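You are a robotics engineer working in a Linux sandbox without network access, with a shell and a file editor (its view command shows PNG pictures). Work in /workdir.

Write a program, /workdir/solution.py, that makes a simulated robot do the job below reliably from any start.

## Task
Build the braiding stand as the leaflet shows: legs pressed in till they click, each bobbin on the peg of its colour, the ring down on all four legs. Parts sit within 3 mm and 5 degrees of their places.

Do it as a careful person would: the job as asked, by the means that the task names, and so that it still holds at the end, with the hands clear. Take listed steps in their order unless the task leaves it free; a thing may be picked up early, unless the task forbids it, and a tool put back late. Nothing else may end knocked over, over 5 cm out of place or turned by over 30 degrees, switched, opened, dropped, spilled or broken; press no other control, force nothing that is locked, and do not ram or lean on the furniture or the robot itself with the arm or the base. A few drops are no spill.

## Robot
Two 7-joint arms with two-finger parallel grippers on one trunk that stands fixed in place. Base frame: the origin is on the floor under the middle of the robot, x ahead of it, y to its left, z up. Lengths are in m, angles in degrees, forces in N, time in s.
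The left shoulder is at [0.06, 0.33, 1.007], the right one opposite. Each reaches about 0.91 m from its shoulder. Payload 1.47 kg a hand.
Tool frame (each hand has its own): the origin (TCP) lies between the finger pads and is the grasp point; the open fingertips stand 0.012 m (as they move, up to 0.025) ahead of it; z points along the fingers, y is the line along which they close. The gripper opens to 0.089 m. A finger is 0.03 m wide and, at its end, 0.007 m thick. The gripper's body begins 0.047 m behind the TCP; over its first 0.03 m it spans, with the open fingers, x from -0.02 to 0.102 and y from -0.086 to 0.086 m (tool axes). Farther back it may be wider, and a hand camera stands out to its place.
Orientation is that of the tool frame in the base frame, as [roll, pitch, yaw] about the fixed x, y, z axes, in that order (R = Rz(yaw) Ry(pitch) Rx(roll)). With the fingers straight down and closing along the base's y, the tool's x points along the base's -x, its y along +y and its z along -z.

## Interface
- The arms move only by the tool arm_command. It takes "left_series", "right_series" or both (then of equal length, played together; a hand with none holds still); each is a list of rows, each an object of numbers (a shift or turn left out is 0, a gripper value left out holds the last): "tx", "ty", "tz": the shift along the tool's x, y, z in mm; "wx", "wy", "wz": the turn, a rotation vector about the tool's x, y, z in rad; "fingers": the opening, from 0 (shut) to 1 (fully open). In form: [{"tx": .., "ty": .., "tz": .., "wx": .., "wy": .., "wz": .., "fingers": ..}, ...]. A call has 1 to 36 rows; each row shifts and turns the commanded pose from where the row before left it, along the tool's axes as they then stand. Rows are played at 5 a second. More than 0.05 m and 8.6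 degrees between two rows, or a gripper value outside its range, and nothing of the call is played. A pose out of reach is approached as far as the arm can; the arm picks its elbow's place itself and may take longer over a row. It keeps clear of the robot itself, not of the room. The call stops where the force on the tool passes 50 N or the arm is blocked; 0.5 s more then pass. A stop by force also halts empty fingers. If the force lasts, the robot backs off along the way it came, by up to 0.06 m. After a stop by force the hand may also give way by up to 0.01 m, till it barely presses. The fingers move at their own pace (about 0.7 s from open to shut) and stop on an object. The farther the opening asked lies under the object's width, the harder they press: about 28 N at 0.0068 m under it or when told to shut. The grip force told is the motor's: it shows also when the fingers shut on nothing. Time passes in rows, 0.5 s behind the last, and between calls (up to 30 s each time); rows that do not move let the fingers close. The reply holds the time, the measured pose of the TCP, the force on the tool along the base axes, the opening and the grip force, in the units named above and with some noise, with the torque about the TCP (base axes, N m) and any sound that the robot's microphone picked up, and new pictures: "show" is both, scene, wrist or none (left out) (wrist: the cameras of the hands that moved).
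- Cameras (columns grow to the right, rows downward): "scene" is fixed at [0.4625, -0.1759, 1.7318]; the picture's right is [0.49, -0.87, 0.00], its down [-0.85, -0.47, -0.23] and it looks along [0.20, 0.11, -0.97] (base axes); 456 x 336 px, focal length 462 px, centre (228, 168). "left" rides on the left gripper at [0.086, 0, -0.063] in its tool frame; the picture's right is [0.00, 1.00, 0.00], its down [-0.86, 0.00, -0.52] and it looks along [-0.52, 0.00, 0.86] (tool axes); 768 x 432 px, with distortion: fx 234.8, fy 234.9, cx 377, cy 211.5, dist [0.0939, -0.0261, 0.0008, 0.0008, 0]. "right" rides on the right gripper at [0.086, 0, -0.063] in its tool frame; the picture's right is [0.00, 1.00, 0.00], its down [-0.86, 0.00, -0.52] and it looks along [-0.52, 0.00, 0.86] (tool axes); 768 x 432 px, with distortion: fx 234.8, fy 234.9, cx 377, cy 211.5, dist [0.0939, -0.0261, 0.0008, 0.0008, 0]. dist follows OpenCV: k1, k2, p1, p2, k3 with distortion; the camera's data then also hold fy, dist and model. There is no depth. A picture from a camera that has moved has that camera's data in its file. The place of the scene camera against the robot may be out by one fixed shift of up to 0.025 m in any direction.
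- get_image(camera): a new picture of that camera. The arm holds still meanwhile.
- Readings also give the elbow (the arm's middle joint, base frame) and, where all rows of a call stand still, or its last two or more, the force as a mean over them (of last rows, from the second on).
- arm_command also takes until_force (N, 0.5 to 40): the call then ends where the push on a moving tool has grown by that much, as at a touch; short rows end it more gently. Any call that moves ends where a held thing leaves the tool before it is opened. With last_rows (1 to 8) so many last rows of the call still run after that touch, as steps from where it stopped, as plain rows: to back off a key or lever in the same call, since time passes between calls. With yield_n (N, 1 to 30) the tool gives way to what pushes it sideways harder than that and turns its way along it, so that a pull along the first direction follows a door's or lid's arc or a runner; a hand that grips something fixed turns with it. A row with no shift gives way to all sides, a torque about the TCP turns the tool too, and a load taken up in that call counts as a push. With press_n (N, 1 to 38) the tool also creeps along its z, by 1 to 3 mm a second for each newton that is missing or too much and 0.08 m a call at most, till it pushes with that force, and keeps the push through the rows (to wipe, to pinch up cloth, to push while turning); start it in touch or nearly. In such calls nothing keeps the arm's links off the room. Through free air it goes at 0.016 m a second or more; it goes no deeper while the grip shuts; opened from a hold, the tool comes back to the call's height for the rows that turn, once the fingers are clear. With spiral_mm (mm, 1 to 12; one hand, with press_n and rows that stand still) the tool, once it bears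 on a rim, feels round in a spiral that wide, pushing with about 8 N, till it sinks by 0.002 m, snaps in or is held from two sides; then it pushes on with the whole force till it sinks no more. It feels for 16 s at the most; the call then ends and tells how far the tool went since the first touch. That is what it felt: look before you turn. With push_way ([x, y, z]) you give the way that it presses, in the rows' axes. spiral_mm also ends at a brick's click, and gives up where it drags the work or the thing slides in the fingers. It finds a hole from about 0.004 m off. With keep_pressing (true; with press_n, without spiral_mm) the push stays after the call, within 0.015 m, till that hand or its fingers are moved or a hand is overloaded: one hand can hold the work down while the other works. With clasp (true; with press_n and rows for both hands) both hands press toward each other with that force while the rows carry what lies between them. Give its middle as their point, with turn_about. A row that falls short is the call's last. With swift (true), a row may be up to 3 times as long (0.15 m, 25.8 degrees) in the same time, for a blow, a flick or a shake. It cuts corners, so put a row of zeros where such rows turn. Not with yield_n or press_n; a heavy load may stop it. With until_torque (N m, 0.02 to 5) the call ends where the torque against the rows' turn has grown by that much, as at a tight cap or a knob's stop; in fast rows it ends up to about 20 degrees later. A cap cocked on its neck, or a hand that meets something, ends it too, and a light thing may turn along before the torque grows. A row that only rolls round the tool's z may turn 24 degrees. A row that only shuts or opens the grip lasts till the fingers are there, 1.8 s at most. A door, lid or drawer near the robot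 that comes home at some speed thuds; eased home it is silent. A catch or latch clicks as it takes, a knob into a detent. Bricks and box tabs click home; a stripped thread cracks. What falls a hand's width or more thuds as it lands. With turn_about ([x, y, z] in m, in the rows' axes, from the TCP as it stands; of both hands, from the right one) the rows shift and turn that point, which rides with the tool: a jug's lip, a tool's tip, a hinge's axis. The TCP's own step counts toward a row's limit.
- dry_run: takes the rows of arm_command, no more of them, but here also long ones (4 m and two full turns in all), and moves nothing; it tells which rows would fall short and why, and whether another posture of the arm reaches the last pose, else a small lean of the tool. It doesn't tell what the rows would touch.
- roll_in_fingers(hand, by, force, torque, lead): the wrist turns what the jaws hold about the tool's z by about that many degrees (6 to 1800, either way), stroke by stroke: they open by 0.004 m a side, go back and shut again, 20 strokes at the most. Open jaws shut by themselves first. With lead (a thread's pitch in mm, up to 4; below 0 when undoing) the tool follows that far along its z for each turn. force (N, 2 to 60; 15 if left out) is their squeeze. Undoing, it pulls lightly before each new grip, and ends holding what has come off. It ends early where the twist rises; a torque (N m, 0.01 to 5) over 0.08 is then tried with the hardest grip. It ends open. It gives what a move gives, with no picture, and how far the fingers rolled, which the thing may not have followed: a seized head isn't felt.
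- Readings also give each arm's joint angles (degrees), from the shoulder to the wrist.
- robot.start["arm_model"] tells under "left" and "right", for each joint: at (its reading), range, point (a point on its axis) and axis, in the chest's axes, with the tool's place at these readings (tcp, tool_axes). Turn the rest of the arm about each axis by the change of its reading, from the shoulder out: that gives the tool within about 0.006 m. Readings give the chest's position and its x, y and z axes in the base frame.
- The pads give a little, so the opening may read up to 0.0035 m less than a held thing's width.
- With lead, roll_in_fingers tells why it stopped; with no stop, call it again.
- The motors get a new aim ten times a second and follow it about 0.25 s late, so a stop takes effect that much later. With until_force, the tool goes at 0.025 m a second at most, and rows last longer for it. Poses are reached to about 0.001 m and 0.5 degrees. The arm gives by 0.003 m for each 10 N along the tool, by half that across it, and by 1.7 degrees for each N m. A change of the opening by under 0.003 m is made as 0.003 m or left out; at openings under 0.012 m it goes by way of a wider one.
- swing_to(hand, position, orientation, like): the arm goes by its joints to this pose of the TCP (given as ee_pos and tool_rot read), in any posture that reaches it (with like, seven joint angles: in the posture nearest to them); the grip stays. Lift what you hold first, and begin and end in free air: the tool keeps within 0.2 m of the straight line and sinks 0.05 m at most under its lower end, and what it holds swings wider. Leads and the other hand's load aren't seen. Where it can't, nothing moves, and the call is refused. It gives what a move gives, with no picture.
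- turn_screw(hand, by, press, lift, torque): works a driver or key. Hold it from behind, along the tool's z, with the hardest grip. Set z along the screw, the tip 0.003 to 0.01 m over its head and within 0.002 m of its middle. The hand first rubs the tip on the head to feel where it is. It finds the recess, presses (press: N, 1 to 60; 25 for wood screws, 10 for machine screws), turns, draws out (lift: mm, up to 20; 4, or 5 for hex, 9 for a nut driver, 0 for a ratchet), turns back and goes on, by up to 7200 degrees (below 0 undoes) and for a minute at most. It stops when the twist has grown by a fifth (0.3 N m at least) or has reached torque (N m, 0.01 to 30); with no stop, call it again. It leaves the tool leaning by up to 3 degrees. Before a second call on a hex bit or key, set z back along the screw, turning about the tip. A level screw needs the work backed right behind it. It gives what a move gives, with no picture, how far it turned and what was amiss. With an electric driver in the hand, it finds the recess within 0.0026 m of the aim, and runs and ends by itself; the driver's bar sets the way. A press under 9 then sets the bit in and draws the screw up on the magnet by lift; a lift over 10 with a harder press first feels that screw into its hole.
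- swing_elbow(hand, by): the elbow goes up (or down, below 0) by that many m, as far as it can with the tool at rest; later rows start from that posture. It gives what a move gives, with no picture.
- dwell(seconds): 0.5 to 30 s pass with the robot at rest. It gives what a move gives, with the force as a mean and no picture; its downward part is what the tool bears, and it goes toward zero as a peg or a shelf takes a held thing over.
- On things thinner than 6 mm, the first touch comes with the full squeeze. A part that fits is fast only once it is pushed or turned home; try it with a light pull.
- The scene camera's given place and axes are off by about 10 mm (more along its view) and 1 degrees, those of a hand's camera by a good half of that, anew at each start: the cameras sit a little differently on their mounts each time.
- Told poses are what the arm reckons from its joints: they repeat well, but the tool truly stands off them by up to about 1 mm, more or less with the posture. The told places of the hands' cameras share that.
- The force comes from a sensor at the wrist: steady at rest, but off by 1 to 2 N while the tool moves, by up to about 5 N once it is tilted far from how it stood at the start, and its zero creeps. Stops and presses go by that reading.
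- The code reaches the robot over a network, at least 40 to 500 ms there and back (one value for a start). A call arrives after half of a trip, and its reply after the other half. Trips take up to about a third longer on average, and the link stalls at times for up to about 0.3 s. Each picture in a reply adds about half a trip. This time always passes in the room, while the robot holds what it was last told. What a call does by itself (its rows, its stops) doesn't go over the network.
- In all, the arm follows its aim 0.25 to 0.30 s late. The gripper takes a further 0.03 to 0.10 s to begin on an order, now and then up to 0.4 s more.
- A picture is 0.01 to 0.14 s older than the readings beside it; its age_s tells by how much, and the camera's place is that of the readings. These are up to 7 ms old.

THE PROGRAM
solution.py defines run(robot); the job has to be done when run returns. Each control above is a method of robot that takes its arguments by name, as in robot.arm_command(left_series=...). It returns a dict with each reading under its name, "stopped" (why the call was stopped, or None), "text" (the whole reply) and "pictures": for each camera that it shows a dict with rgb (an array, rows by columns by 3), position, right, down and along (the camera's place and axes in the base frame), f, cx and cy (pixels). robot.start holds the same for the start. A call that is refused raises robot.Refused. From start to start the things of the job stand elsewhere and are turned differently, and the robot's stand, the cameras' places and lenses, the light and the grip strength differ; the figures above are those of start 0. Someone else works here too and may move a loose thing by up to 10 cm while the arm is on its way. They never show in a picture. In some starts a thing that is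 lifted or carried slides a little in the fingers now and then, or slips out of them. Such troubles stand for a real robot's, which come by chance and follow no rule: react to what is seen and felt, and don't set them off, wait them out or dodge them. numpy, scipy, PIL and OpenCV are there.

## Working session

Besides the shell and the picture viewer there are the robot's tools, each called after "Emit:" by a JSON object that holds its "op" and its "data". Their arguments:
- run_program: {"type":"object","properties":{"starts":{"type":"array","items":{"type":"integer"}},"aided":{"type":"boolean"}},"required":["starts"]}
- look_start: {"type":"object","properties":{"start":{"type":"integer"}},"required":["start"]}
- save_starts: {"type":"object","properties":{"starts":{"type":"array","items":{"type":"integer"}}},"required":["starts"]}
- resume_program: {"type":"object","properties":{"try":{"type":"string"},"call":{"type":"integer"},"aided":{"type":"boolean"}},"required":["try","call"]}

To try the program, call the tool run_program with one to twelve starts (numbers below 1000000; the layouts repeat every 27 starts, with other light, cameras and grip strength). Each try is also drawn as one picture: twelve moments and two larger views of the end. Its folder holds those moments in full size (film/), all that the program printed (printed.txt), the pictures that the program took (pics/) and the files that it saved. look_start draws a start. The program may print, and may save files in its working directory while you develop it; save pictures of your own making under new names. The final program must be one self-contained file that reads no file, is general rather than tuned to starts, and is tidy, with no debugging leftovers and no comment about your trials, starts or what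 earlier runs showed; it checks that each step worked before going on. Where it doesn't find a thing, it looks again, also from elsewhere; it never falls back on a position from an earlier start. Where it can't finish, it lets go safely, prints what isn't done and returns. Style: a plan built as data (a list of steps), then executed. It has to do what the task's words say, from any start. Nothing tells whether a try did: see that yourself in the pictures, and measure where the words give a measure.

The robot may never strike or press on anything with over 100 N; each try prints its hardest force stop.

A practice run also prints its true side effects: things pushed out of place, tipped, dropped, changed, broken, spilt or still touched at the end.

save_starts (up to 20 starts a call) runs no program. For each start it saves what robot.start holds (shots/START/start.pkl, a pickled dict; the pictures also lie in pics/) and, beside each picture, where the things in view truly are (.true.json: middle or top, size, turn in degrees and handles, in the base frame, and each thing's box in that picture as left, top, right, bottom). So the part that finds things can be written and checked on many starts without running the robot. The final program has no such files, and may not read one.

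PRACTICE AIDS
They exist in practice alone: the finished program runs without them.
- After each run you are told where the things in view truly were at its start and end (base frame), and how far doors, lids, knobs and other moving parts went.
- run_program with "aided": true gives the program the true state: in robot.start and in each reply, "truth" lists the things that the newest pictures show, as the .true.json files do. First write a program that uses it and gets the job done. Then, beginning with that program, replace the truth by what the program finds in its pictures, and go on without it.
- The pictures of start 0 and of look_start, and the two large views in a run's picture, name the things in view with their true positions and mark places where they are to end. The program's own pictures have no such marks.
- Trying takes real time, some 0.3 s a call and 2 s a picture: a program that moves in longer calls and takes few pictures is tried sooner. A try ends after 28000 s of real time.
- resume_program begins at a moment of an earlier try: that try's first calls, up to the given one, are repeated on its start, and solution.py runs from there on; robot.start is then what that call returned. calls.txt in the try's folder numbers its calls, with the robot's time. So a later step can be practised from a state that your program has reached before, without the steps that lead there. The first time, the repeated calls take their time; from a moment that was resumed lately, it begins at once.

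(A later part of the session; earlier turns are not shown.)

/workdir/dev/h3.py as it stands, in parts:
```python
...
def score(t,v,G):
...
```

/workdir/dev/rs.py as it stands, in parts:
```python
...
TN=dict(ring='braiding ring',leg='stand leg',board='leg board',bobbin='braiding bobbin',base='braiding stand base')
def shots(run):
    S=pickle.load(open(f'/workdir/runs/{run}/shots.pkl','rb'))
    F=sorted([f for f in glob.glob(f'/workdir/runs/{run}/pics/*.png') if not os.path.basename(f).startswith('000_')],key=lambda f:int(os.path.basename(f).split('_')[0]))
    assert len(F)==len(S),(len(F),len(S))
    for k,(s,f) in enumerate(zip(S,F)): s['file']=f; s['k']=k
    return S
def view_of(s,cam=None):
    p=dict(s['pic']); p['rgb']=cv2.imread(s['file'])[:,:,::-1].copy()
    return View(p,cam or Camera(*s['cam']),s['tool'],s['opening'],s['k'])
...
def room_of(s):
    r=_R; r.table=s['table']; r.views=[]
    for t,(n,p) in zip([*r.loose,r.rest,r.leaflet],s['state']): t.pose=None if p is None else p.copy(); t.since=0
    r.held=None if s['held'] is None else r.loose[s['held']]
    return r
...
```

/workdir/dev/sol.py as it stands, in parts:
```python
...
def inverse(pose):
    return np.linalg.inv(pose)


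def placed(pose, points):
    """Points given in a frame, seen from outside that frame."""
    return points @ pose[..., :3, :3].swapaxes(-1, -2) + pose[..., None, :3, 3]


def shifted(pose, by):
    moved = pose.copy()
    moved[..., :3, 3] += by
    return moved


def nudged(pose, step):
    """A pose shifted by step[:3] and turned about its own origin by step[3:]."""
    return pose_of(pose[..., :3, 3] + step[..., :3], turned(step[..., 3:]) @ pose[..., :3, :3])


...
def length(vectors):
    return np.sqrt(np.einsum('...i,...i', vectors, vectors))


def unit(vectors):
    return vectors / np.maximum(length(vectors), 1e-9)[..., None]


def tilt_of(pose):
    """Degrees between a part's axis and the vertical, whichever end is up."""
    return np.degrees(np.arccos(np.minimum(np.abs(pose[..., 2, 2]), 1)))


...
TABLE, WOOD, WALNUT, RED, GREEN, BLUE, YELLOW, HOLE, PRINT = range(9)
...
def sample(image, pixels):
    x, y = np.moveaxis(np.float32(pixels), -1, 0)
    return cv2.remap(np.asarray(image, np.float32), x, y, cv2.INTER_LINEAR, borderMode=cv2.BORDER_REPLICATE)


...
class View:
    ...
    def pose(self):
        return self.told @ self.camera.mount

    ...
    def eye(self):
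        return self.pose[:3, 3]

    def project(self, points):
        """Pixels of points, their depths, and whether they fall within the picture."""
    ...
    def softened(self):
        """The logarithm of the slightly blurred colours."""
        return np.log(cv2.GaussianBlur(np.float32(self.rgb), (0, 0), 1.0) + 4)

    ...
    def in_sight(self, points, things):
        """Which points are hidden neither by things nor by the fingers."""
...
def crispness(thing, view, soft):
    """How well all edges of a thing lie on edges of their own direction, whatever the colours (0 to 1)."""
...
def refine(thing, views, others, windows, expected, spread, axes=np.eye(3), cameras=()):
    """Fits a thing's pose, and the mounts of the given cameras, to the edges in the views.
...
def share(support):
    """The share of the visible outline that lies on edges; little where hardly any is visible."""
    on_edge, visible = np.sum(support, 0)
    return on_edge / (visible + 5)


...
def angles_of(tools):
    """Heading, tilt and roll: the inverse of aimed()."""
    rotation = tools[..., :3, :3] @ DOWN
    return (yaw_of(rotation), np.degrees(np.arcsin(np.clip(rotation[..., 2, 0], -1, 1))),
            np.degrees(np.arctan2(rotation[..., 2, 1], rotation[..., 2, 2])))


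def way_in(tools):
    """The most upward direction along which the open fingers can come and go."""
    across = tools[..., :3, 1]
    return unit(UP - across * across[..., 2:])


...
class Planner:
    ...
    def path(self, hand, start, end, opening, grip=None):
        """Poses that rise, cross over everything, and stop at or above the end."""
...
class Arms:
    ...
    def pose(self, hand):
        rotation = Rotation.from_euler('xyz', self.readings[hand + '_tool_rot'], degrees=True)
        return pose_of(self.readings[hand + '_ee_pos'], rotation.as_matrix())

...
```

```bash
cd /workdir; cat dev/trace.py; cat dev/rs.py; cat dev/tr.sh; cat dev/sum.sh; cat dev/h5.py dev/h6.py; ls runs 2>/dev/null | tail -20; ls
```

```text
# ===== DEV TRACE =====
import pickle as _pk, time as _tm, traceback as _tb, os as _os
np.set_printoptions(precision=1, suppress=True, linewidth=200)
_T = {'truth': {}, 'f': None, 'b': None, 'shots': []}
_TN = dict(ring='braiding ring', leg='stand leg', board='leg board', bobbin='braiding bobbin', base='braiding stand base')
def _log(*a):
    print(*a, file=_T['f'], flush=True)
def _pd(T): return '[%.4f %.4f %.4f|%.1f %.1f %.1f]' % (*T[:3, 3], *angles_of(T))
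class _Proxy:
    def __init__(s, r): s._r = r; s.start = r.start; s.Refused = r.Refused; s.n = 0
    def __getattr__(s, name):
        f = getattr(s._r, name)
        def call(**k):
            s.n += 1
            try: rep = f(**k)
            except s._r.Refused as e: _log(s.n, name, 'REFUSED', e); raise
            if name == 'get_image': _T['truth'] = rep.get('truth'); _T['pic'] = rep['pictures'][k['camera']]
            elif name == 'dry_run':
                if 'fall short' in rep['text']: _log(s.n, 'DRY', rep['text'][:260].replace('\n', ' '))
            else:
                h = k.get('hand') or ('left' if 'left_series' in k else 'right')
                T = pose_of(rep[h + '_ee_pos'], Rotation.from_euler('xyz', rep[h + '_tool_rot'], degrees=True).as_matrix())
                ex = [x for x in rep['text'].split('\n') if x.startswith(('heard', 'the ')) and 'joints allow' not in x]
                o = {a: v for a, v in k.items() if a in ('until_force', 'press_n', 'spiral_mm')}
                _log(s.n, '%.0fs' % rep['time_s'], name[:5], h[0], len(k.get(h + '_series', [])), o or '', _pd(T), 'o%.1f' % (1000 * rep[h + '_opening']), 'F', np.array(rep[h + '_wrist_force']),
                     'J', np.array(rep[h + '_joint angles']).astype(int) if name != 'arm_command' or len(k[h + '_series']) > 9 and not o else '', (rep['stopped'] or '')[11:110], *[x[:90] for x in ex])
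            return rep
        return call
def _err(t):
    c = [x for x in _T['truth'] or [] if x['name'] == _TN.get(t.kind)]
    if t.pose is None: return t.name + ' LOST'
    if not c: return '%s %s t%.0f' % (t.name, t.pose[:3, 3] * 1000, tilt_of(t.pose))
    x = min(c, key=lambda x: length(x['centre'] - t.pose[:3, 3])); d = (t.pose[:3, 3] - x['centre']) * 1000
    if t.shape.flat: d[2] = (t.pose[2, 3] - 0.74) * 1000
    return '%s err%s t%.1f/%d' % (t.name, d, tilt_of(t.pose), min(x['tilt'], 180 - x['tilt'])) + (' y%.1f' % ((yaw_of(t.pose) - x['yaw'] + 45) % 90 - 45) if t.kind in ('ring', 'base') else '')
def _wrap(cls, name, before=None, after=None):
    f = getattr(cls, name)
    def g(self, *a, **k):
        if before: before(self, *a, **k)
        r = f(self, *a, **k)
        if after: after(self, r, *a, **k)
        return r
    setattr(cls, name, g)
def _state(room): return [(t.name, None if t.pose is None else t.pose.copy()) for t in [*room.loose, room.rest, room.leaflet]]
def _snap(b, v, hand):
    _T['shots'].append(dict(pic=_T['pic'], truth=_T['truth'], hand=hand, tool=b.arms.pose(hand), opening=b.arms.opening(hand), cam=copy(b.cameras[hand]), table=b.room.table,
                            held=b.room.loose.index(b.room.held) if b.room.held else None, state=_state(b.room), call=b.robot.n))
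_wrap(Builder, 'snap', after=_snap)
_wrap(Room, 'fit_held', before=lambda r, v, t: _T.update(pre=r.held.pose.copy()), after=lambda r, ok, v, t: _log('   held', v.number, round(ok, 2), _err(r.held), 'chg', gap(_T['pre'], r.held.pose) * np.repeat([1000, 57.3], 3)))
_wrap(Room, 'take_in', before=lambda r, v, f: _T.update(miss=r.missing()), after=lambda r, c, v, f: _log('   look', v.number, '; '.join(('' if t in c else '?') + _err(t) for t in f), *['LOST ' + t.name for t in r.missing() if t not in _T['miss']]))
_wrap(Room, 'find', after=lambda r, ok, t: _log('   find', len(r.views_of(t)), _err(t)))
_wrap(Room, 'calibrate', after=lambda r, ok, v: _log('   calib', ok, _err(r.base), r.table, [gap(np.eye(4), c.mount) * np.repeat([1000, 57.3], 3) for c in _T['b'].cameras.values()]))
_wrap(Builder, 'choose', after=lambda b, r, *a: _log('   CHOOSE', r[1].name, r[0].hand, 'cost %.1f' % r[0].cost, 'final' if r[0].final else 'RELAY', _pd(r[0].take), _pd(r[0].put), r[0].width))
_wrap(Builder, 'slide_in', before=lambda b, t, d: _log('   slide_in', _pd(t)))
_wrap(Builder, 'press', before=lambda b, t, s: _log('   PRESS', s.name, np.array(b.misfit(t, s)) * [1000, 1000, 1], s in b.clicked))
_wrap(Builder, '__init__', after=lambda b, *a: _T.update(b=b))
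_attempt, _run = attempt, run
def attempt(b, step):
    _log('==', step.title); ok = _attempt(b, step)
    if step.action.__name__ == 'inspect' and b.room.base.pose is not None:
        _log('   misfits', *[np.array(b.misfit(b.occupant(s), s)) * [1000, 1000, 1] for s in step.arguments[0] if b.occupant(s)], 'clicked', len(b.clicked))
    return ok
_init = Mishap.__init__
Mishap.__init__ = lambda s, m: (_init(s, m), _log('   MISHAP', m))[0]
def run(robot):
    _T['f'] = open('trace.txt', 'w'); t = _tm.time()
    try: _run(_Proxy(robot))
    except Exception: _log(_tb.format_exc()); print(_tb.format_exc()[-700:])
    _log('real', _tm.time() - t, 'cpu', _tm.process_time())
    for s in _T['shots']: s['pic'] = {k: v for k, v in s['pic'].items() if k != 'rgb'}; s['cam'] = (s['cam'].mount, s['cam'].tint)
    _pk.dump(_T['shots'], open('shots.pkl', 'wb'))
"""replay shots of a run"""
from data import *
import cv2,json
TN=dict(ring='braiding ring',leg='stand leg',board='leg board',bobbin='braiding bobbin',base='braiding stand base')
def shots(run):
    S=pickle.load(open(f'/workdir/runs/{run}/shots.pkl','rb'))
    F=sorted([f for f in glob.glob(f'/workdir/runs/{run}/pics/*.png') if not os.path.basename(f).startswith('000_')],key=lambda f:int(os.path.basename(f).split('_')[0]))
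    assert len(F)==len(S),(len(F),len(S))
    for k,(s,f) in enumerate(zip(S,F)): s['file']=f; s['k']=k
    return S
def view_of(s,cam=None):
    p=dict(s['pic']); p['rgb']=cv2.imread(s['file'])[:,:,::-1].copy()
    return View(p,cam or Camera(*s['cam']),s['tool'],s['opening'],s['k'])
_R=Room()
def room_of(s):
    r=_R; r.table=s['table']; r.views=[]
    for t,(n,p) in zip([*r.loose,r.rest,r.leaflet],s['state']): t.pose=None if p is None else p.copy(); t.since=0
    r.held=None if s['held'] is None else r.loose[s['held']]
    return r
def terr(t,s):
    c=[x for x in s['truth'] or [] if x['name']==TN.get(t.kind)]
    if not c or t.pose is None: return 'n/a'
    x=min(c,key=lambda x:length(x['centre']-t.pose[:3,3])); d=(t.pose[:3,3]-x['centre'])*1000
    return '%s t%.1f/%d'%(d.round(1),tilt_of(t.pose),min(x['tilt'],180-x['tilt']))
#!/bin/sh
# condensed trace: tr.sh run [from-pattern]
sed -e 's/{.until_force.: \([0-9]*\)}/u\1/' -e 's/ arm_c / /' -e 's/ row [0-9]* ([a-z]* hand): the force on the tool changed.*commanded pose now[a-z ]*/ STOP/' -e 's/ row [0-9]* ([a-z]* hand): the force on the tool changed[a-z ;]*/ STOP/' -e 's/  */ /g' -e 's/\[ /[/g' -e 's/ J $//' -e 's/0\.\([0-9][0-9][0-9][0-9]\)/.\1/g' /workdir/runs/$1/trace.txt
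#!/bin/sh
# summary of traces: sum.sh 022
for r in /workdir/runs/$1_*; do echo "$(basename $r): $(grep -c 'press_n' $r/trace.txt) bear, $(grep -c 'spiral_mm' $r/trace.txt) spiral, $(grep -c PRESS $r/trace.txt) press, $(grep -c 'RELAY' $r/trace.txt) relay, $(grep -c 'LOST [a-z]' $r/trace.txt) lost, $(grep '^real' $r/trace.txt | cut -c1-9)"; grep -E "Error" $r/trace.txt; done
from rs import *
def over(v,t,sc=7,half=(62,52)):
    c=v.project(t.pose[None,:3,3])[0][0].astype(int); x0,y0=c[0]-half[0],c[1]-half[1]
    im=cv2.resize(np.clip(v.rgb[y0:y0+2*half[1],x0:x0+2*half[0],::-1]*1.2,0,255).astype(np.uint8),None,fx=sc,fy=sc,interpolation=cv2.INTER_CUBIC)
    v.carried=[]
    p,px,n,pa=visible_outline(t,v,[],creases=True)
    for q in px: cv2.circle(im,tuple(((q-[x0,y0]+0.5)*sc-0.5).round().astype(int).tolist()),1,(0,255,0),-1)
    return im
if __name__=='__main__':
    S=shots('015_start0'); s=S[58]; r=room_of(s); v=view_of(s); t=r.held
    x=min([x for x in s['truth'] if x['name']==TN['bobbin']],key=lambda x:length(x['centre']-t.pose[:3,3]))
    a=over(v,t); t.pose=pose_of(x['centre']); b=over(v,t)
    cv2.imwrite('../v/h5.png',np.hstack([a,b]))
from h5 import *
S=shots('023_start15'); rows=[]
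for k in (52,60,61):
    s=S[k]; r=room_of(s); v=view_of(s); t=r.held
    x=min([x for x in s['truth'] if x['name']==TN['bobbin']],key=lambda x:length(x['centre']-t.pose[:3,3]))
    fit=t.pose.copy(); soft=v.softened(); v.carried=[]
    c0=crispness(t,v,soft); a=over(v,t,4,(80,75))
    t.pose=pose_of(x['centre']+np.array([-0.002,0.001,0.002])); refine(t,[v],[],(3,2),t.pose,[0.001]*3+[0.002]*3); c1=crispness(t,v,soft); b=over(v,t,4,(80,75)); print(k,c0,c1,terr(t,s))
    rows.append(np.vstack([a,b]))
cv2.imwrite('../v/h6.png',np.hstack(rows))
020_start0
021_start0
021_start13
021_start5
022_start1
022_start12
022_start15
022_start16
022_start17
022_start21
022_start22
022_start23
022_start6
023_start1
023_start12
023_start15
023_start16
023_start21
023_start22
023_start6
dev
pics
runs
shots
solution.py
src
start0
v
```

```bash
cd /workdir; dev/tr.sh 023_start15 | sed -n '/== put the red/,$p' | cut -c1-220 | head -70
```

```text
== put the red bobbin on its peg
 CHOOSE red bobbin left cost 2.5 final [.6837 .1384 .7879|-15.0 40.0 0.0] [.5802 .0266 .8003|-30.0 40.1 0.0] .0356
285 586s r 6 [.5764 -.1282 1.0209|22.8 51.2 0.1] o43.5 F [0.6 -0.6 -0.8]
286 588s swing r 0 [.4599 -.3600 1.0210|15.3 35.1 -0.3] o43.5 F [0.7 -0.6 -0.2] J [-10 -37 1 153 26 33 -41] 
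288 592s l 12 [.6847 .1384 1.0193|-14.9 39.7 0.3] o52.8 F [-0.2 0.2 -0.1] J [-5 12 23 111 -18 18 16] 
 look 72 red bobbin err[-3.3 1.1 0.7] t0.0/0
290 600s l 10 u6 [.6843 .1385 .8572|-15.0 40.0 0.0] o52.8 F [-0.3 -0.2 0.1]
 look 73 red bobbin err[-3.2 0.8 0.8] t0.0/0
292 602s l 2 [.6821 .1376 .8475|-15.0 40.0 0.0] o52.8 F [-0.4 0. -0.2]
293 606s l 4 u6 [.6826 .1378 .7873|-15.0 40.0 -0.1] o52.8 F [-0.6 0.4 -0.1]
294 607s l 1 [.6826 .1378 .7874|-15.0 40.0 0.0] o35.7 F [-0.8 0.1 0.1]
295 609s l 6 [.6824 .1380 .8377|-15.0 39.9 0.0] o35.7 F [-0.4 0.1 -0.6]
 held 74 0.48 red bobbin err[-10. 3.2 -3.2] t23.7/0 chg [-6.5 2.1 -4.1 6.1 22.8 -0. ]
 look 74 
 MISHAP there is no way to bring the red bobbin to its place
 MISHAP there is no way to bring the red bobbin to its place
 MISHAP there is no way to bring the red bobbin to its place
 MISHAP there is no way to bring the red bobbin to its place
 MISHAP there is no way to bring the red bobbin to its place
 MISHAP there is no way to bring the red bobbin to its place
 MISHAP there is no way to bring the red bobbin to its place
 MISHAP there is no way to bring the red bobbin to its place
 MISHAP there is no way to bring the red bobbin to its place
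 MISHAP there is no way to bring the red bobbin to its place
 MISHAP there is no way to bring the red bobbin to its place
297 643s l 11 u4 [.6830 .1386 .7876|-15.0 40.0 -0.0] o35.7 F [-0.4 0.1 0.1] J STOP
298 644s l 1 [.6830 .1386 .7875|-15.0 40.0 -0.0] o42.9 F [-0.1 -0.4 -0.6]
299 646s l 5 [.6826 .1389 .8579|-15.0 40.0 -0.0] o42.9 F [-0.3 0.3 -0.3]
real 1022.6325814723969 cpu 213.590494312
```

```bash
cd /workdir/dev; cat data.py | head -20; cat > hd.py <<'E'
"""dataset of held shots"""
from rs import *
import re
def held_shots(run):
    S=shots(run); chg={}
    for line in open(f'/workdir/runs/{run}/trace.txt'):
        m=re.match(r'\s+held (\d+) .*chg \[(.*)\]',line)
        if m: chg[int(m[1])]=np.array(m[2].split(),float)/np.repeat([1000,57.3],3)
    out=[]; last=None
    for s in S:
        if s['held'] is None: last=None; continue
        if s['k'] not in chg: continue
        name,post=s['state'][s['held']]; kind=name.split()[-1]
        s['kind']=kind; s['name']=name; s['run']=run; s['post']=post; s['pre']=nudged(post,-chg[s['k']])
        s['first']=last is None; 
        if last is None: grip=inverse(s['tool'])@s['pre']
        s['orig']=s['tool']@grip
        c=[x for x in s['truth'] or [] if x['name']==TN[kind]]
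        s['true']=min(c,key=lambda x:length(x['centre']-post[:3,3])) if c else None
        if s['true'] and length(s['true']['centre']-post[:3,3])>0.03: s['true']=None
        last=s; out.append(s)
    return out
RUNS=sorted(os.path.basename(os.path.dirname(p)) for p in glob.glob('/workdir/runs/*/shots.pkl'))
if __name__=='__main__':
    np.set_printoptions(precision=1,suppress=True)
    n={}
    for run in RUNS:
        try: H=held_shots(run)
        except Exception as e: print(run,'skip',repr(e)[:50]); continue
        for s in H:
            n[s['kind']]=n.get(s['kind'],0)+1
            if not s['true']: continue
            R=s['tool'][:3,:3]; e0=(s['orig'][:3,3]-s['true']['centre'])*1000; e1=(s['post'][:3,3]-s['true']['centre'])*1000
            tt=min(s['true']['tilt'],180-s['true']['tilt'])
            if length(e0)>4 or length(e1)>4 or abs(tilt_of(s['orig'])-tt)>3 or abs(tilt_of(s['post'])-tt)>3:
                print(run,s['k'],s['name'],'F' if s['first'] else '', 'orig',e0,'t%.0f'%tilt_of(s['orig']),'fit',e1,'t%.0f'%tilt_of(s['post']),'true',tt,'tool',np.array(angles_of(s['tool'])).round())
    print(n)
E
python hd.py
```

```text
import pickle,glob,numpy as np,sys,os
sys.path.insert(0,'/workdir/dev')
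os.system('cat /workdir/src/[a-z]_*.py > /workdir/dev/sol.py')
from sol import *
import sol
np.set_printoptions(precision=4,suppress=True,linewidth=170)
_s=pickle.load(open('/workdir/shots/0/start.pkl','rb'))
def campose(p): return pose_of(p['position'],Rotation.from_matrix(np.column_stack([p['right'],p['down'],p['along']])).as_matrix())
MOUNT=inverse(pose_of(_s['left_ee_pos'],Rotation.from_euler('xyz',_s['left_tool_rot'],degrees=True).as_matrix()))@campose(_s['pictures']['left'])
def toolpose(p): return campose(p)@inverse(MOUNT)
SURVEYS=[1,5,6,12,13,17,18,19,21,22,23,24]
def log(name): return pickle.load(open(f'/workdir/runs/{name}/log.pkl','rb'))
def truth(L):
    out={}
    for t,c,r in L:
        for th in r['truth']: out[(th['name'],tuple(th['centre']))]=th
    return list(out.values())
PAL=np.array([(200,200,200),(120,180,230),(30,60,110),(0,0,255),(0,200,0),(255,60,0),(0,230,255),(255,0,255),(255,255,255)],float)
def classimg(v):
    return np.clip(np.einsum('kij,kc->ijc',v.matches[:7],PAL[:7]),0,255).astype(np.uint8)
008_start2 29 leg F orig [ 1.6 -0.8  0.3] t0 fit [ -1.9  -0.9 -18.5] t4 true 1 tool [-23.  40.   0.]
008_start2 40 leg F orig [-4.   0.8 47.3] t0 fit [-4.   2.  28.8] t0 true 1 tool [-9. 40. -0.]
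008_start2 41 leg  orig [-3.1  0.4 47.6] t1 fit [-2.9  1.8 10.7] t1 true 1 tool [-10.  39.   0.]
008_start2 42 leg  orig [-4.3  1.6 47.1] t0 fit [-2.3  0.4 12.5] t1 true 1 tool [-9. 40. -0.]
015_start0 40 green bobbin  orig [ 0.4 -0.1  1.1] t0 fit [-0.7 -1.7 -0.3] t6 true 0 tool [56. 40. -0.]
015_start0 41 green bobbin  orig [ 1.  -0.1  1.3] t6 fit [-0.1 -1.6 -0.1] t0 true 6 tool [56. 46. -0.]
015_start0 42 green bobbin  orig [ 0.3 -0.5  1.6] t6 fit [-0.3 -1.9  0. ] t0 true 6 tool [56. 46.  0.]
015_start0 48 blue bobbin  orig [ 0.6 -0.1  1.1] t1 fit [-0.7  0.5  1.4] t4 true 0 tool [-68.  41.  -0.]
015_start0 58 red bobbin F orig [-0.   0.7  0.9] t0 fit [-0.7  0.2  0.6] t3 true 0 tool [-30.  40.   0.]
015_start0 64 red bobbin  orig [ 0.1  0.6 -0.8] t1 fit [0.2 0.3 1.3] t7 true 2 tool [ 86. -39.   0.]
015_start0 65 red bobbin  orig [-0.1  1.1 -0.9] t1 fit [-0.1 -1.5  1.1] t5 true 1 tool [ 86. -39.   0.]
015_start0 74 red bobbin  orig [-0.1  2.3  4. ] t15 fit [-1.4  0.2  1.5] t12 true 14 tool [-65.  55.   0.]
015_start0 75 red bobbin  orig [-1.3  0.1  4.8] t0 fit [-0.9 -0.9  1.3] t4 true 1 tool [-20.  40.   0.]
015_start0 76 red bobbin  orig [-0.8 -0.   4.1] t5 fit [ 0.5 -0.8  1.5] t7 true 6 tool [ 0. 35. -0.]
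015_start0 77 red bobbin  orig [-0.2  0.2  4.6] t18 fit [ 0.1 -0.6  1.9] t20 true 19 tool [-0. 22.  0.]
015_start0 78 red bobbin  orig [ 0.7 -0.2  9.6] t20 fit [-0.2 -1.   2.1] t22 true 22 tool [-30.  20.  -0.]
015_start0 80 red bobbin  orig [ 1.8  0.1 12.3] t15 fit [ 0.9 -0.7  1.4] t17 true 18 tool [-5. 25.  0.]
015_start0 81 red bobbin  orig [-1.9  5.5 11.4] t15 fit [-0.8 -0.   2.8] t13 true 12 tool [-65.  55.  -0.]
015_start0 82 red bobbin  orig [-2.5  0.2 12. ] t0 fit [-0.3 -1.6  1.5] t3 true 3 tool [-20.  40.   0.]
015_start0 83 red bobbin  orig [-1.2  0.3 12.4] t5 fit [ 0.1 -0.4  1.4] t7 true 8 tool [ 0. 35. -0.]
015_start0 84 red bobbin  orig [ 2.1 -0.4 12.3] t18 fit [ 1.  -1.   2.1] t20 true 21 tool [ 0. 22. -0.]
015_start0 85 red bobbin  orig [ 2.3 -1.2 12.3] t20 fit [ 0.4 -1.6  1.3] t22 true 23 tool [-30.  20.  -0.]
015_start0 87 red bobbin  orig [ 1.6  0.5 12.6] t15 fit [ 0.8 -0.6  1.7] t17 true 18 tool [-5. 25.  0.]
015_start0 88 red bobbin  orig [-2.5  4.2 11.2] t15 fit [-1.4 -0.7  1.4] t12 true 12 tool [-65.  55.   0.]
015_start0 89 red bobbin  orig [-2.1  0.3 12.8] t0 fit [-0.1 -1.1  2.4] t3 true 3 tool [-20.  40.  -0.]
015_start0 90 red bobbin  orig [-1.1  0.4 12.1] t5 fit [ 0.1 -0.2  1. ] t7 true 8 tool [ 0. 35. -0.]
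015_start0 91 red bobbin  orig [ 2.  -0.2 12.7] t18 fit [ 1.4 -0.9  1.8] t20 true 21 tool [ 0. 22. -0.]
015_start0 92 red bobbin  orig [ 3.  -1.7 16.7] t20 fit [-0.  -0.9  2.1] t22 true 22 tool [-30.  20.   0.]
015_start0 94 red bobbin  orig [ 2.  -0.1 16.4] t15 fit [ 0.1 -0.9  1.6] t17 true 17 tool [-5. 25. -0.]
015_start0 95 red bobbin  orig [-2.6  6.3 15.8] t15 fit [-1.1  0.3  2.2] t13 true 13 tool [-65.  55.  -0.]
015_start0 96 red bobbin  orig [-1.2 -0.  18.7] t0 fit [ 0.5 -1.1  1.6] t3 true 4 tool [-20.  40.   0.]
015_start0 97 red bobbin  orig [ 0.7  0.1 18.7] t5 fit [ 0.8 -0.1  1.1] t7 true 9 tool [-0. 35.  0.]
015_start0 98 red bobbin  orig [ 4.   0.5 18.5] t18 fit [ 0.9 -0.2  2. ] t20 true 21 tool [-0. 22.  0.]
015_start0 99 red bobbin  orig [ 4.2 -2.5 18.2] t20 fit [ 0.7 -1.5  1.7] t22 true 23 tool [-30.  20.   0.]
015_start0 101 red bobbin  orig [ 3.2 -0.1 20.1] t15 fit [ 0.5 -0.5  1.7] t16 true 16 tool [-5. 25.  0.]
015_start0 102 red bobbin  orig [-3.2  7.  19.1] t15 fit [-1.3  0.3  2.1] t14 true 14 tool [-65.  55.   0.]
015_start0 103 red bobbin  orig [-1.8  0.8 21. ] t0 fit [-0.  -0.5  2.6] t2 true 1 tool [-20.  40.   0.]
015_start0 104 red bobbin  orig [-0.1  0.1 19.9] t5 fit [ 0.  -0.5  1.1] t6 true 6 tool [ 0. 35. -0.]
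015_start0 105 red bobbin  orig [ 4.4 -0.1 20.4] t18 fit [ 0.5 -0.8  1.4] t19 true 19 tool [ 0. 22.  0.]
015_start0 106 red bobbin  orig [ 3.9 -2.5 19.6] t20 fit [-0.1 -1.   1.4] t21 true 21 tool [-30.  20.  -0.]
015_start0 108 red bobbin  orig [ 3.5 -0.6 20.4] t15 fit [ 0.4 -1.   1.5] t16 true 16 tool [-5. 25.  0.]
015_start0 109 red bobbin  orig [-3.   6.  21.3] t15 fit [-1.6  0.7  0.2] t6 true 12 tool [-65.  55.   0.]
015_start2 35 leg F orig [ 0.7 -0.2 -0.8] t0 fit [ 1.1 -2.   3.4] t1 true 0 tool [-15.  40.   0.]
015_start2 55 yellow bobbin  orig [-0.  -0.2  1.8] t0 fit [-0.9 -2.7 -3. ] t3 true 1 tool [25. 40.  0.]
015_start2 59 red bobbin F orig [ 0.2 -0.   0.6] t0 fit [-1.7 -1.4 -0.1] t3 true 0 tool [-15.  40.   0.]
021_start0 64 ring  orig [-0.4  0.5  1.7] t0 fit [-0.3 -0.   1.4] t4 true 5 tool [-5. 10. -0.]
021_start13 12 leg F orig [-0.6  0.2 14.9] t0 fit [-2.1 -1.7  1.7] t1 true 0 tool [-15.  40.   0.]
021_start13 13 leg  orig [-0.4  0.5 14.8] t0 fit [-2.3 -0.9  1.6] t0 true 1 tool [-26.  40.  -0.]
021_start13 14 leg  orig [ 0.2  0.8 14.6] t0 fit [-1.8 -0.8  1.6] t0 true 1 tool [-26.  40.  -0.]
021_start13 30 leg F orig [-3.2  0.8 12.2] t0 fit [-2.6 -2.   1.1] t0 true 0 tool [-15.  40.  -0.]
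021_start13 31 leg  orig [-2.8  1.  12. ] t0 fit [-2.1 -1.1  1.1] t1 true 0 tool [-25.  40.   0.]
021_start13 32 leg  orig [-2.2  1.3 11.8] t0 fit [-1.8 -1.2 -1.7] t0 true 0 tool [-24.  40.  -0.]
021_start13 42 green bobbin  orig [-1.4  2.8  7.6] t90 fit [-2.1  0.7  2.2] t90 true 90 tool [-60.  37.   0.]
021_start13 43 green bobbin  orig [-1.   2.1  7.7] t90 fit [-2.2  0.2  1.6] t90 true 90 tool [-60.  38.   0.]
021_start13 47 green bobbin F orig [-1.5 -1.6  6.7] t90 fit [-2.3 -1.6  4.5] t90 true 90 tool [31. 60. -1.]
021_start13 48 green bobbin  orig [ 0.4 -6.9  2.5] t0 fit [ 1.2 -5.3  3.3] t0 true 0 tool [-90. -30.   0.]
021_start13 49 green bobbin  orig [-0.3 -6.9  2. ] t0 fit [ 0.3 -4.9  3.1] t0 true 0 tool [-90. -30.   0.]
021_start13 59 yellow bobbin F orig [-0.8 -0.4  4.1] t0 fit [-1.  -0.   3.4] t0 true 0 tool [45. 40.  0.]
021_start13 60 yellow bobbin  orig [-0.6 -0.9  4. ] t0 fit [-0.9 -1.1  1.6] t0 true 0 tool [30. 40.  0.]
021_start13 61 yellow bobbin  orig [-0.6 -0.4  4.1] t0 fit [-0.6 -0.3  1.6] t0 true 0 tool [30. 40.  0.]
021_start5 19 leg  orig [ 2.2 -0.8  4.1] t0 fit [-0.5  0.1 -0.6] t0 true 2 tool [-35.  40.  -0.]
023_start1 37 green bobbin F orig [-0.1 -3.6  1.4] t13 fit [0.8 0.8 1.4] t0 true 0 tool [92. 37.  0.]
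023_start1 38 green bobbin  orig [-2.1 -2.7  1.1] t13 fit [ 2.  -0.4 -3.3] t0 true 0 tool [56. 37.  0.]
023_start1 39 green bobbin  orig [-2.6 -3.   0.8] t13 fit [ 1.6 -1.2 -3. ] t0 true 0 tool [56. 37.  0.]
023_start1 44 blue bobbin  orig [-0.9 -2.5 -0.9] t0 fit [ 0.5 -2.  -8.8] t0 true 1 tool [-65.  50.  -0.]
023_start1 45 blue bobbin  orig [ 0.3 -1.9  0.2] t0 fit [  1.2  -1.3 -10. ] t0 true 0 tool [-66.  50.  -0.]
023_start1 46 blue bobbin  orig [-0.5 -2.1 -0.5] t0 fit [  0.8  -1.2 -10.4] t0 true 1 tool [-65.  50.  -0.]
023_start1 52 yellow bobbin  orig [-1.6  0.5  0.1] t0 fit [-0.2 -1.3 -5.6] t0 true 1 tool [11. 40. -0.]
023_start15 41 green bobbin F orig [-2.1  1.6  2.6] t16 fit [-2.9  1.1  4.8] t16 true 14 tool [-75.  34.  -0.]
023_start15 42 green bobbin  orig [-2.6 -0.8  2.4] t0 fit [-2.7 -1.6  4.9] t0 true 2 tool [ 3. 50. -0.]
023_start15 52 blue bobbin F orig [-4.5  1.6  0.8] t0 fit [-4.9  1.6 -9.3] t0 true 0 tool [-15.  40.  -0.]
023_start15 53 blue bobbin  orig [-2.2  3.   1.4] t0 fit [-1.7  0.1  4.7] t0 true 1 tool [-59.  40.   0.]
023_start15 54 blue bobbin  orig [-3.3  3.1  1. ] t0 fit [-2.5  0.2  3.3] t0 true 1 tool [-59.  40.   0.]
023_start15 55 blue bobbin  orig [-2.9  2.7  0.6] t0 fit [-2.1  0.1  3. ] t0 true 0 tool [-59.  40.   0.]
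023_start15 60 yellow bobbin  orig [-3.   1.8  1.3] t0 fit [-4.   2.3 -2.5] t0 true 1 tool [-34.  40.   0.]
023_start15 61 yellow bobbin  orig [-2.6  0.1  0.9] t0 fit [-9.2 -3.3 -3.4] t22 true 1 tool [26. 40.  0.]
023_start15 62 yellow bobbin  orig [-2.3  1.6  1.2] t22 fit [-6.6  4.4 -5.6] t0 true 22 tool [-34.  62.  -0.]
023_start15 63 yellow bobbin  orig [-2.2  1.1  1.1] t22 fit [-6.2  3.5 -6.3] t0 true 22 tool [-34.  62.  -0.]
023_start15 68 yellow bobbin F orig [ 1.7 -1.5  0.3] t90 fit [-0.5 -2.   2.7] t90 true 86 tool [121. -34. -37.]
023_start15 69 yellow bobbin  orig [-0.7  0.5 -1.3] t0 fit [-4.6  0.7  1.5] t0 true 4 tool [23. 50.  0.]
023_start15 70 yellow bobbin  orig [-0.9  0.4 -1.3] t0 fit [-4.5  0.8  1.7] t0 true 4 tool [23. 50.  0.]
023_start15 74 red bobbin F orig [-3.5  1.1  0.9] t0 fit [-10.    3.2  -3.2] t24 true 0 tool [-15.  40.   0.]
023_start22 43 blue bobbin  orig [ 0.2  0.1 -0.3] t0 fit [  1.   -0.4 -10.9] t0 true 0 tool [-64.  50.   0.]
023_start22 44 blue bobbin  orig [-0.3  0.4 -0.4] t0 fit [ 0.9 -0.1 -9.8] t0 true 0 tool [-64.  50.  -0.]
023_start22 45 blue bobbin  orig [-0.   0.2  0.2] t0 fit [ 1.2 -0.8 -7.6] t0 true 0 tool [-64.  50.  -0.]
023_start6 43 green bobbin  orig [-0.3 -1.   0.5] t0 fit [-1.8 -3.6  1.3] t0 true 1 tool [-90. -30.   0.]
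{'leg': 166, 'bobbin': 218, 'ring': 29}
```

```bash
cd /workdir/dev; cat > h7.py <<'E'
from hd import *
items=[('023_start15',52),('023_start15',61),('023_start15',74),('023_start1',44),('023_start22',43),('023_start1',38),('021_start13',48),('023_start6',43)]
ims=[]
for run,k in items:
    s=[s for s in held_shots(run) if s['k']==k][0]; v=view_of(s)
    c=v.project(s['true']['centre'][None] if isinstance(s['true']['centre'],np.ndarray) else np.array([s['true']['centre']]))[0][0].astype(int); x0,y0=c[0]-75,c[1]-75
    ims.append(cv2.resize(np.clip(v.rgb[y0:y0+150,x0:x0+150,::-1]*1.2,0,255).astype(np.uint8),None,fx=2.4,fy=2.4,interpolation=cv2.INTER_CUBIC))
cv2.imwrite('../v/h7.png',np.vstack([np.hstack(ims[:4]),np.hstack(ims[4:])]))
E
python h7.py
```

```text
(no output)
```

View /workdir/v/h7.png

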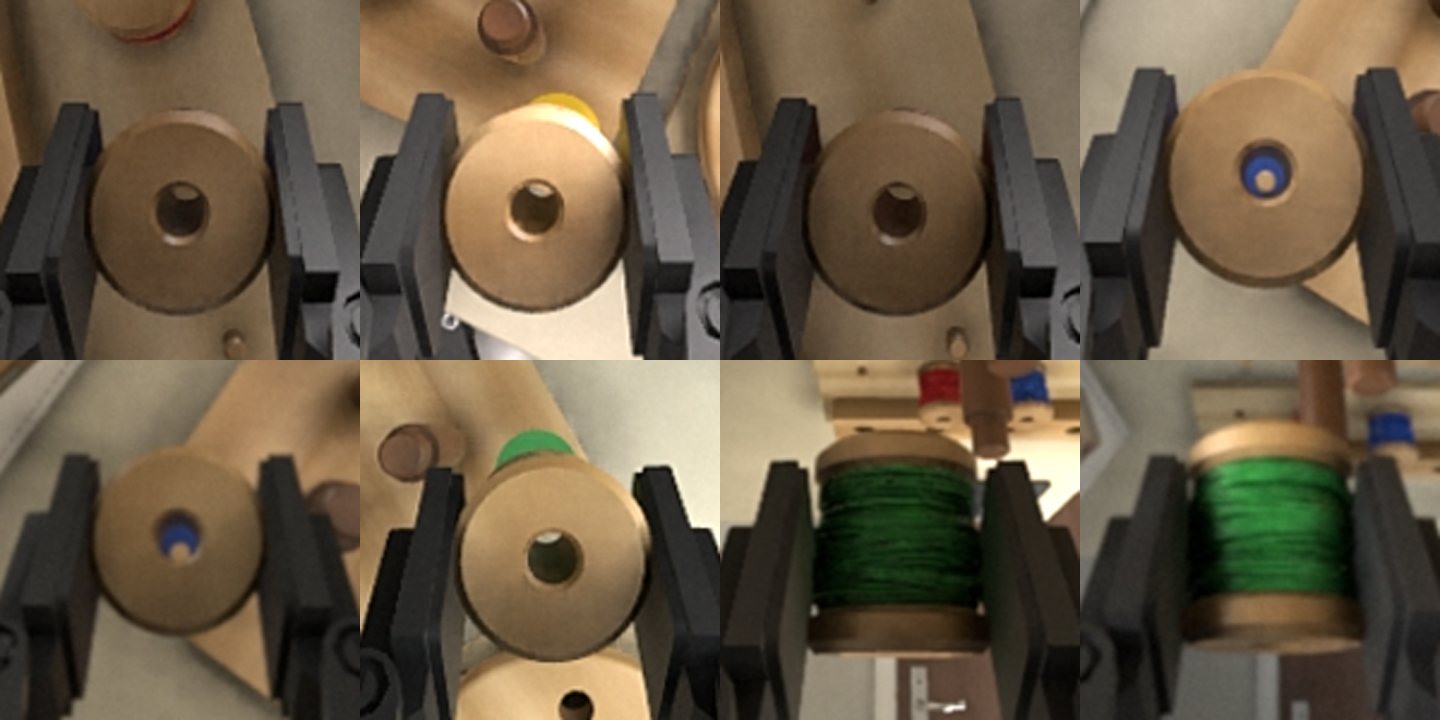

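```bash
cd /workdir/dev; cat > h8.py <<'E'
from hd import *
np.set_printoptions(precision=2,suppress=True)
R=np.arange(3,21,0.15)/1000; prof=[]
for run in RUNS:
    if run<'015': continue
    try: H=held_shots(run)
    except Exception: continue
    for s in H:
        if s['kind']!='bobbin' or not s['true'] or run=='015_start0' and s['k']>60: continue
        if length(s['post'][:3,3]-s['orig'][:3,3])>0.002 or length(s['post'][:3,3]-s['true']['centre'])>0.003: continue
        v=view_of(s); p=s['post']; eye=placed(inverse(p),v.eye[None])[0]
        if abs(eye[2])/length(eye)<0.95: continue
        e=np.sign(eye[2]); a=np.radians(np.arange(0,360,5))
        pts=np.stack([R[:,None]*np.cos(a),R[:,None]*np.sin(a),np.full((len(R),len(a)),e*0.02)],-1)
        px=v.project(placed(p,pts))[0]; L=np.log(sample(v.rgb,px)+4)
        g=length(np.gradient(L,axis=0)); g=np.median(g,1); prof.append(g/g.max())
print(len(prof)); m=np.mean(prof,0)
for r,x in zip(R,m):
    if x>0.12: print('%.2f %.2f'%(r*1000,x),'#'*int(x*40))
E
python h8.py
```

```text
72
3.00 0.21 ########
3.15 0.20 #######
3.30 0.21 ########
3.45 0.23 #########
3.60 0.27 ##########
3.75 0.35 ##############
3.90 0.52 ####################
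4.05 0.71 ############################
4.20 0.84 #################################
4.35 0.84 #################################
4.50 0.73 #############################
4.65 0.60 ########################
4.80 0.49 ###################
4.95 0.40 ###############
5.10 0.37 ##############
5.25 0.39 ###############
5.40 0.38 ###############
5.55 0.31 ############
5.70 0.22 ########
5.85 0.14 #####
15.45 0.13 #####
15.60 0.21 ########
15.75 0.30 ###########
15.90 0.40 ################
16.05 0.48 ###################
16.20 0.46 ##################
16.35 0.36 ##############
16.50 0.26 ##########
16.65 0.25 ##########
16.80 0.31 ############
16.95 0.42 ################
17.10 0.53 #####################
17.25 0.57 ######################
17.40 0.53 #####################
17.55 0.46 ##################
17.70 0.40 ###############
17.85 0.34 #############
18.00 0.28 ###########
18.15 0.24 #########
18.30 0.21 ########
18.45 0.17 ######
18.60 0.15 ######
18.75 0.14 #####
18.90 0.13 #####
19.05 0.13 #####
19.20 0.12 ####
19.35 0.12 ####
19.50 0.12 ####
```

```bash
cd /workdir/dev; cat > h9.py <<'E'
"""candidate tables for held fits: every start's refined pose and its scores"""
from hd import *
import time
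def ref_pose(s):
    tt=min(s['true']['tilt'],180-s['true']['tilt'])
    for p in (s['orig'],s['post']):
        if abs(tilt_of(p)-tt)<3.5:
            p=p.copy(); d=p[:3,3]-s['true']['centre']
            if length(d)>4e-3: p[:3,3]=s['true']['centre']+[0,0,0.001]
            return p
def crisp2(thing,view,soft):
    sh=thing.shape; keep=[x.outlined for x in sh.solids]
    for x in sh.solids: x.outlined=True
    c=crispness(thing,view,soft)
    for x,k in zip(sh.solids,keep): x.outlined=k
    return c
def colour(thing,view):
    sh=thing.shape; pts=placed(thing.pose,sh.points); px,_,ins=view.project(pts)
    facing=-np.einsum('ij,ij->i',sh.normals@thing.pose[:3,:3].T,unit(pts-view.eye))
    ok=ins&(facing>0.05)&view.in_sight(pts+0.0005*sh.normals@thing.pose[:3,:3].T,[thing])
    key=sh.keys[0]; m=sample(view.matches[key],px[None])[0]
    w=facing*ok
    return (w*(sh.paints==key)*(1-m)).sum()/(w.sum()+1e-9),(w*(sh.paints==WOOD)*m).sum()/(w.sum()+1e-9)
if __name__=='__main__':
  part=int(sys.argv[1]); out=[]; n=0
  for run in RUNS:
    if run<'015': continue
    try: H=held_shots(run)
    except Exception: continue
    for s in H:
        if s['kind']!='bobbin' or not s['true'] or run=='015_start0' and s['k']>80: continue
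        ref=ref_pose(s)
        if ref is None: continue
        n+=1
        if n%2!=part: continue
        v=view_of(s); soft=v.softened(); r=room_of(s); thing=r.held; tool=s['tool']; rng=np.random.default_rng(n)
        cases={'same':ref,'slid':shifted(ref,rng.uniform(0.004,0.018)*way_in(tool)),
               'swiv':nudged(tool,np.r_[0,0,0,rng.choice([-1,1])*rng.uniform(0.15,0.4)*tool[:3,1]])@inverse(tool)@ref}
        for case,pre in cases.items():
            rows=[]
            for drop,swivel in [(d,0) for d in np.arange(-0.012,0.025,0.004).round(3)]+list(itertools.product((0,0.008),(-0.5,-0.3,-0.13,0.13,0.3,0.5))):
              for wi,windows in enumerate([(9,5,3),(4,3,2)]):
                trial=copy(thing); turn=nudged(tool,np.r_[0,0,0,swivel*tool[:3,1]])@inverse(tool)
                trial.pose=shifted(turn@pre,-drop*way_in(tool))
                sup=refine(trial,[v],[],windows,trial.pose,[0.003,0.001,0.003,0.003,0.03 if swivel else 0.002,0.003],axes=tool[:3,:3])
                rows.append(dict(drop=drop,swivel=swivel,wi=wi,pose=trial.pose,c1=crispness(trial,v,soft),c2=crisp2(trial,v,soft),col=colour(trial,v),share=share(sup)))
            out.append(dict(run=run,k=s['k'],case=case,ref=ref,pre=pre,tool=tool,eye=v.eye,rows=rows,true=s['true']))
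  pickle.dump(out,open(f'/tmp/h9_{part}.pkl','wb'))
E
time (python h9.py 0 & python h9.py 1; wait)
```

```text
Traceback (most recent call last):
  File "/workdir/dev/h9.py", line 32, in <module>
    ref=ref_pose(s)
  File "/workdir/dev/h9.py", line 9, in ref_pose
    if length(d)>4e-3: p[:3,3]=s['true']['centre']+[0,0,0.001]
                       ~^^^^^^
ValueError: could not broadcast input array from shape (6,) into shape (3,)
Traceback (most recent call last):
  File "/workdir/dev/h9.py", line 32, in <module>
    ref=ref_pose(s)
  File "/workdir/dev/h9.py", line 9, in ref_pose
    if length(d)>4e-3: p[:3,3]=s['true']['centre']+[0,0,0.001]
                       ~^^^^^^
ValueError: could not broadcast input array from shape (6,) into shape (3,)

real	0m29.320s
user	0m56.940s
sys	0m0.191s
```

```bash
cd /workdir/dev; sed -i "s/p\[:3,3\]=s\['true'\]\['centre'\]+\[0,0,0.001\]/p[:3,3]=s['true']['centre']+0.001*UP/" h9.py; time (python h9.py 0 & python h9.py 1; wait)
cat > h10.py <<'E'
from hd import *
D=pickle.load(open('/tmp/h9_0.pkl','rb'))+pickle.load(open('/tmp/h9_1.pkl','rb'))
def ang(a,b): return np.degrees(np.arccos(min(1,abs(a[:3,2]@b[:3,2]))))
def evaluate(name,score,show=False):
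    res={}
    for d in D:
        r=max(d['rows'],key=lambda r:score(r,d)); e=(r['pose']-d['ref'])[:3,3]*1000; a=ang(r['pose'],d['ref'])
        ray=unit(d['ref'][:3,3]-d['eye']); along=e@ray; across=length(e-along*ray)
        bad=(abs(along)>4.5, across>3.5, a>5)
        res.setdefault(d['case'],[]).append((*bad,abs(along),a))
        if show and d['case'] in show and any(bad): print('  ',d['run'],d['k'],d['case'],e.round(1),round(a),r['drop'],r['swivel'],r['wi'],round(r['c2'],2),np.round(r['col'],2))
    print('%-34s'%name,*['%s %s %s'%(c,np.sum(x,0)[:3].astype(int),np.median(x,0)[3:].round(1)) for c,x in res.items()],len(x:=res['same']))
def mk(c,wi,sw,slope,cap,col=0):
    return lambda r,d:(r[c]-min(cap,slope*length((r['pose']-d['pre'])[:3,3]))-sw*bool(r['swivel'])-col*sum(r['col'])) if r['wi'] in wi else -9
if __name__=='__main__':
  evaluate('old',mk('c1',(0,),0.09,8,0.05))
  for wi in ((0,),(1,),(0,1)):
    for sw in (0.05,0.09,0.15):
      for col in (0,0.5,1):
        evaluate(f'c2 {wi} sw{sw} col{col}',mk('c2',wi,sw,8,0.05,col))
E
python h10.py
```

```text
old                                same [8 1 1] [1. 0.] slid [9 0 2] [1.2 0. ] swiv [ 18  55 120] [1.7 8.6] 184
c2 (0,) sw0.05 col0                same [2 1 3] [1. 0.] slid [3 0 3] [1.2 0. ] swiv [  8  46 101] [1.5 5.8] 184
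c2 (0,) sw0.05 col0.5              same [2 1 7] [1. 0.] slid [ 2  0 12] [1.2 0. ] swiv [  9  49 107] [1.6 6.3] 184
c2 (0,) sw0.05 col1                same [ 2  1 32] [1. 0.] slid [ 2  0 33] [1.1 0. ] swiv [ 10  51 115] [1.6 6.6] 184
c2 (0,) sw0.09 col0                same [2 1 3] [1. 0.] slid [3 0 3] [1.2 0. ] swiv [  7  56 112] [1.6 8.1] 184
c2 (0,) sw0.09 col0.5              same [2 1 3] [1. 0.] slid [2 0 3] [1.1 0. ] swiv [  8  56 115] [1.6 7.5] 184
c2 (0,) sw0.09 col1                same [2 1 8] [1. 0.] slid [2 0 9] [1.1 0. ] swiv [ 10  58 119] [1.6 7.3] 184
c2 (0,) sw0.15 col0                same [1 0 2] [1. 0.] slid [4 0 2] [1.2 0. ] swiv [ 14  61 129] [ 1.7 10.3] 184
c2 (0,) sw0.15 col0.5              same [1 0 2] [1. 0.] slid [3 0 2] [1.2 0. ] swiv [ 10  56 119] [1.6 8.8] 184
c2 (0,) sw0.15 col1                same [1 0 2] [1. 0.] slid [2 0 3] [1.1 0. ] swiv [ 11  58 123] [1.6 8.6] 184
c2 (1,) sw0.05 col0                same [2 3 5] [1.1 0. ] slid [6 0 6] [1.2 0. ] swiv [ 9 39 98] [1.4 5.5] 184
c2 (1,) sw0.05 col0.5              same [ 2  3 10] [1. 0.] slid [ 4  0 14] [1.2 0. ] swiv [  7  40 106] [1.5 6.1] 184
c2 (1,) sw0.05 col1                same [ 2  3 33] [1. 0.] slid [ 6  0 32] [1.1 0. ] swiv [  6  40 110] [1.5 6.3] 184
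c2 (1,) sw0.09 col0                same [2 3 4] [1. 0.] slid [6 0 3] [1.1 0. ] swiv [ 12  53 114] [1.7 8. ] 184
c2 (1,) sw0.09 col0.5              same [2 3 4] [1. 0.] slid [4 0 3] [1.1 0. ] swiv [  9  51 115] [1.6 7.4] 184
c2 (1,) sw0.09 col1                same [2 3 8] [1. 0.] slid [5 0 8] [1.1 0. ] swiv [  8  50 119] [1.6 7.9] 184
c2 (1,) sw0.15 col0                same [0 0 1] [1. 0.] slid [6 0 3] [1.1 0. ] swiv [ 17  57 127] [ 1.8 10.3] 184
c2 (1,) sw0.15 col0.5              same [0 0 1] [1. 0.] slid [4 0 3] [1.1 0. ] swiv [ 12  53 122] [1.7 9. ] 184
c2 (1,) sw0.15 col1                same [0 0 1] [1. 0.] slid [5 0 3] [1.1 0. ] swiv [ 10  54 126] [1.6 9. ] 184
c2 (0, 1) sw0.05 col0              same [1 1 3] [0.9 0. ] slid [4 0 3] [1.1 0. ] swiv [ 6 43 98] [1.5 5.4] 184
c2 (0, 1) sw0.05 col0.5            same [1 1 6] [1. 0.] slid [ 3  0 13] [1.1 0. ] swiv [  8  45 104] [1.6 5.7] 184
c2 (0, 1) sw0.05 col1              same [ 1  1 32] [1. 0.] slid [ 4  0 30] [1. 0.] swiv [  8  46 110] [1.6 6.2] 184
c2 (0, 1) sw0.09 col0              same [1 1 3] [0.9 0. ] slid [4 0 3] [1.1 0. ] swiv [  9  54 111] [1.6 7.7] 184
c2 (0, 1) sw0.09 col0.5            same [1 1 3] [0.9 0. ] slid [3 0 3] [1.1 0. ] swiv [  7  53 112] [1.6 7.1] 184
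c2 (0, 1) sw0.09 col1              same [1 1 7] [0.9 0. ] slid [4 0 9] [1.1 0. ] swiv [  8  52 115] [1.6 6.9] 184
c2 (0, 1) sw0.15 col0              same [0 0 2] [0.9 0. ] slid [5 0 2] [1.1 0. ] swiv [ 12  61 126] [ 1.7 10.3] 184
c2 (0, 1) sw0.15 col0.5            same [0 0 2] [0.9 0. ] slid [4 0 2] [1.1 0. ] swiv [ 10  54 117] [1.6 8.6] 184
c2 (0, 1) sw0.15 col1              same [0 0 2] [0.9 0. ] slid [4 0 3] [1.1 0. ] swiv [  9  55 120] [1.6 8. ] 184
real	4m32.271s
user	8m58.184s
sys	0m0.998s
```

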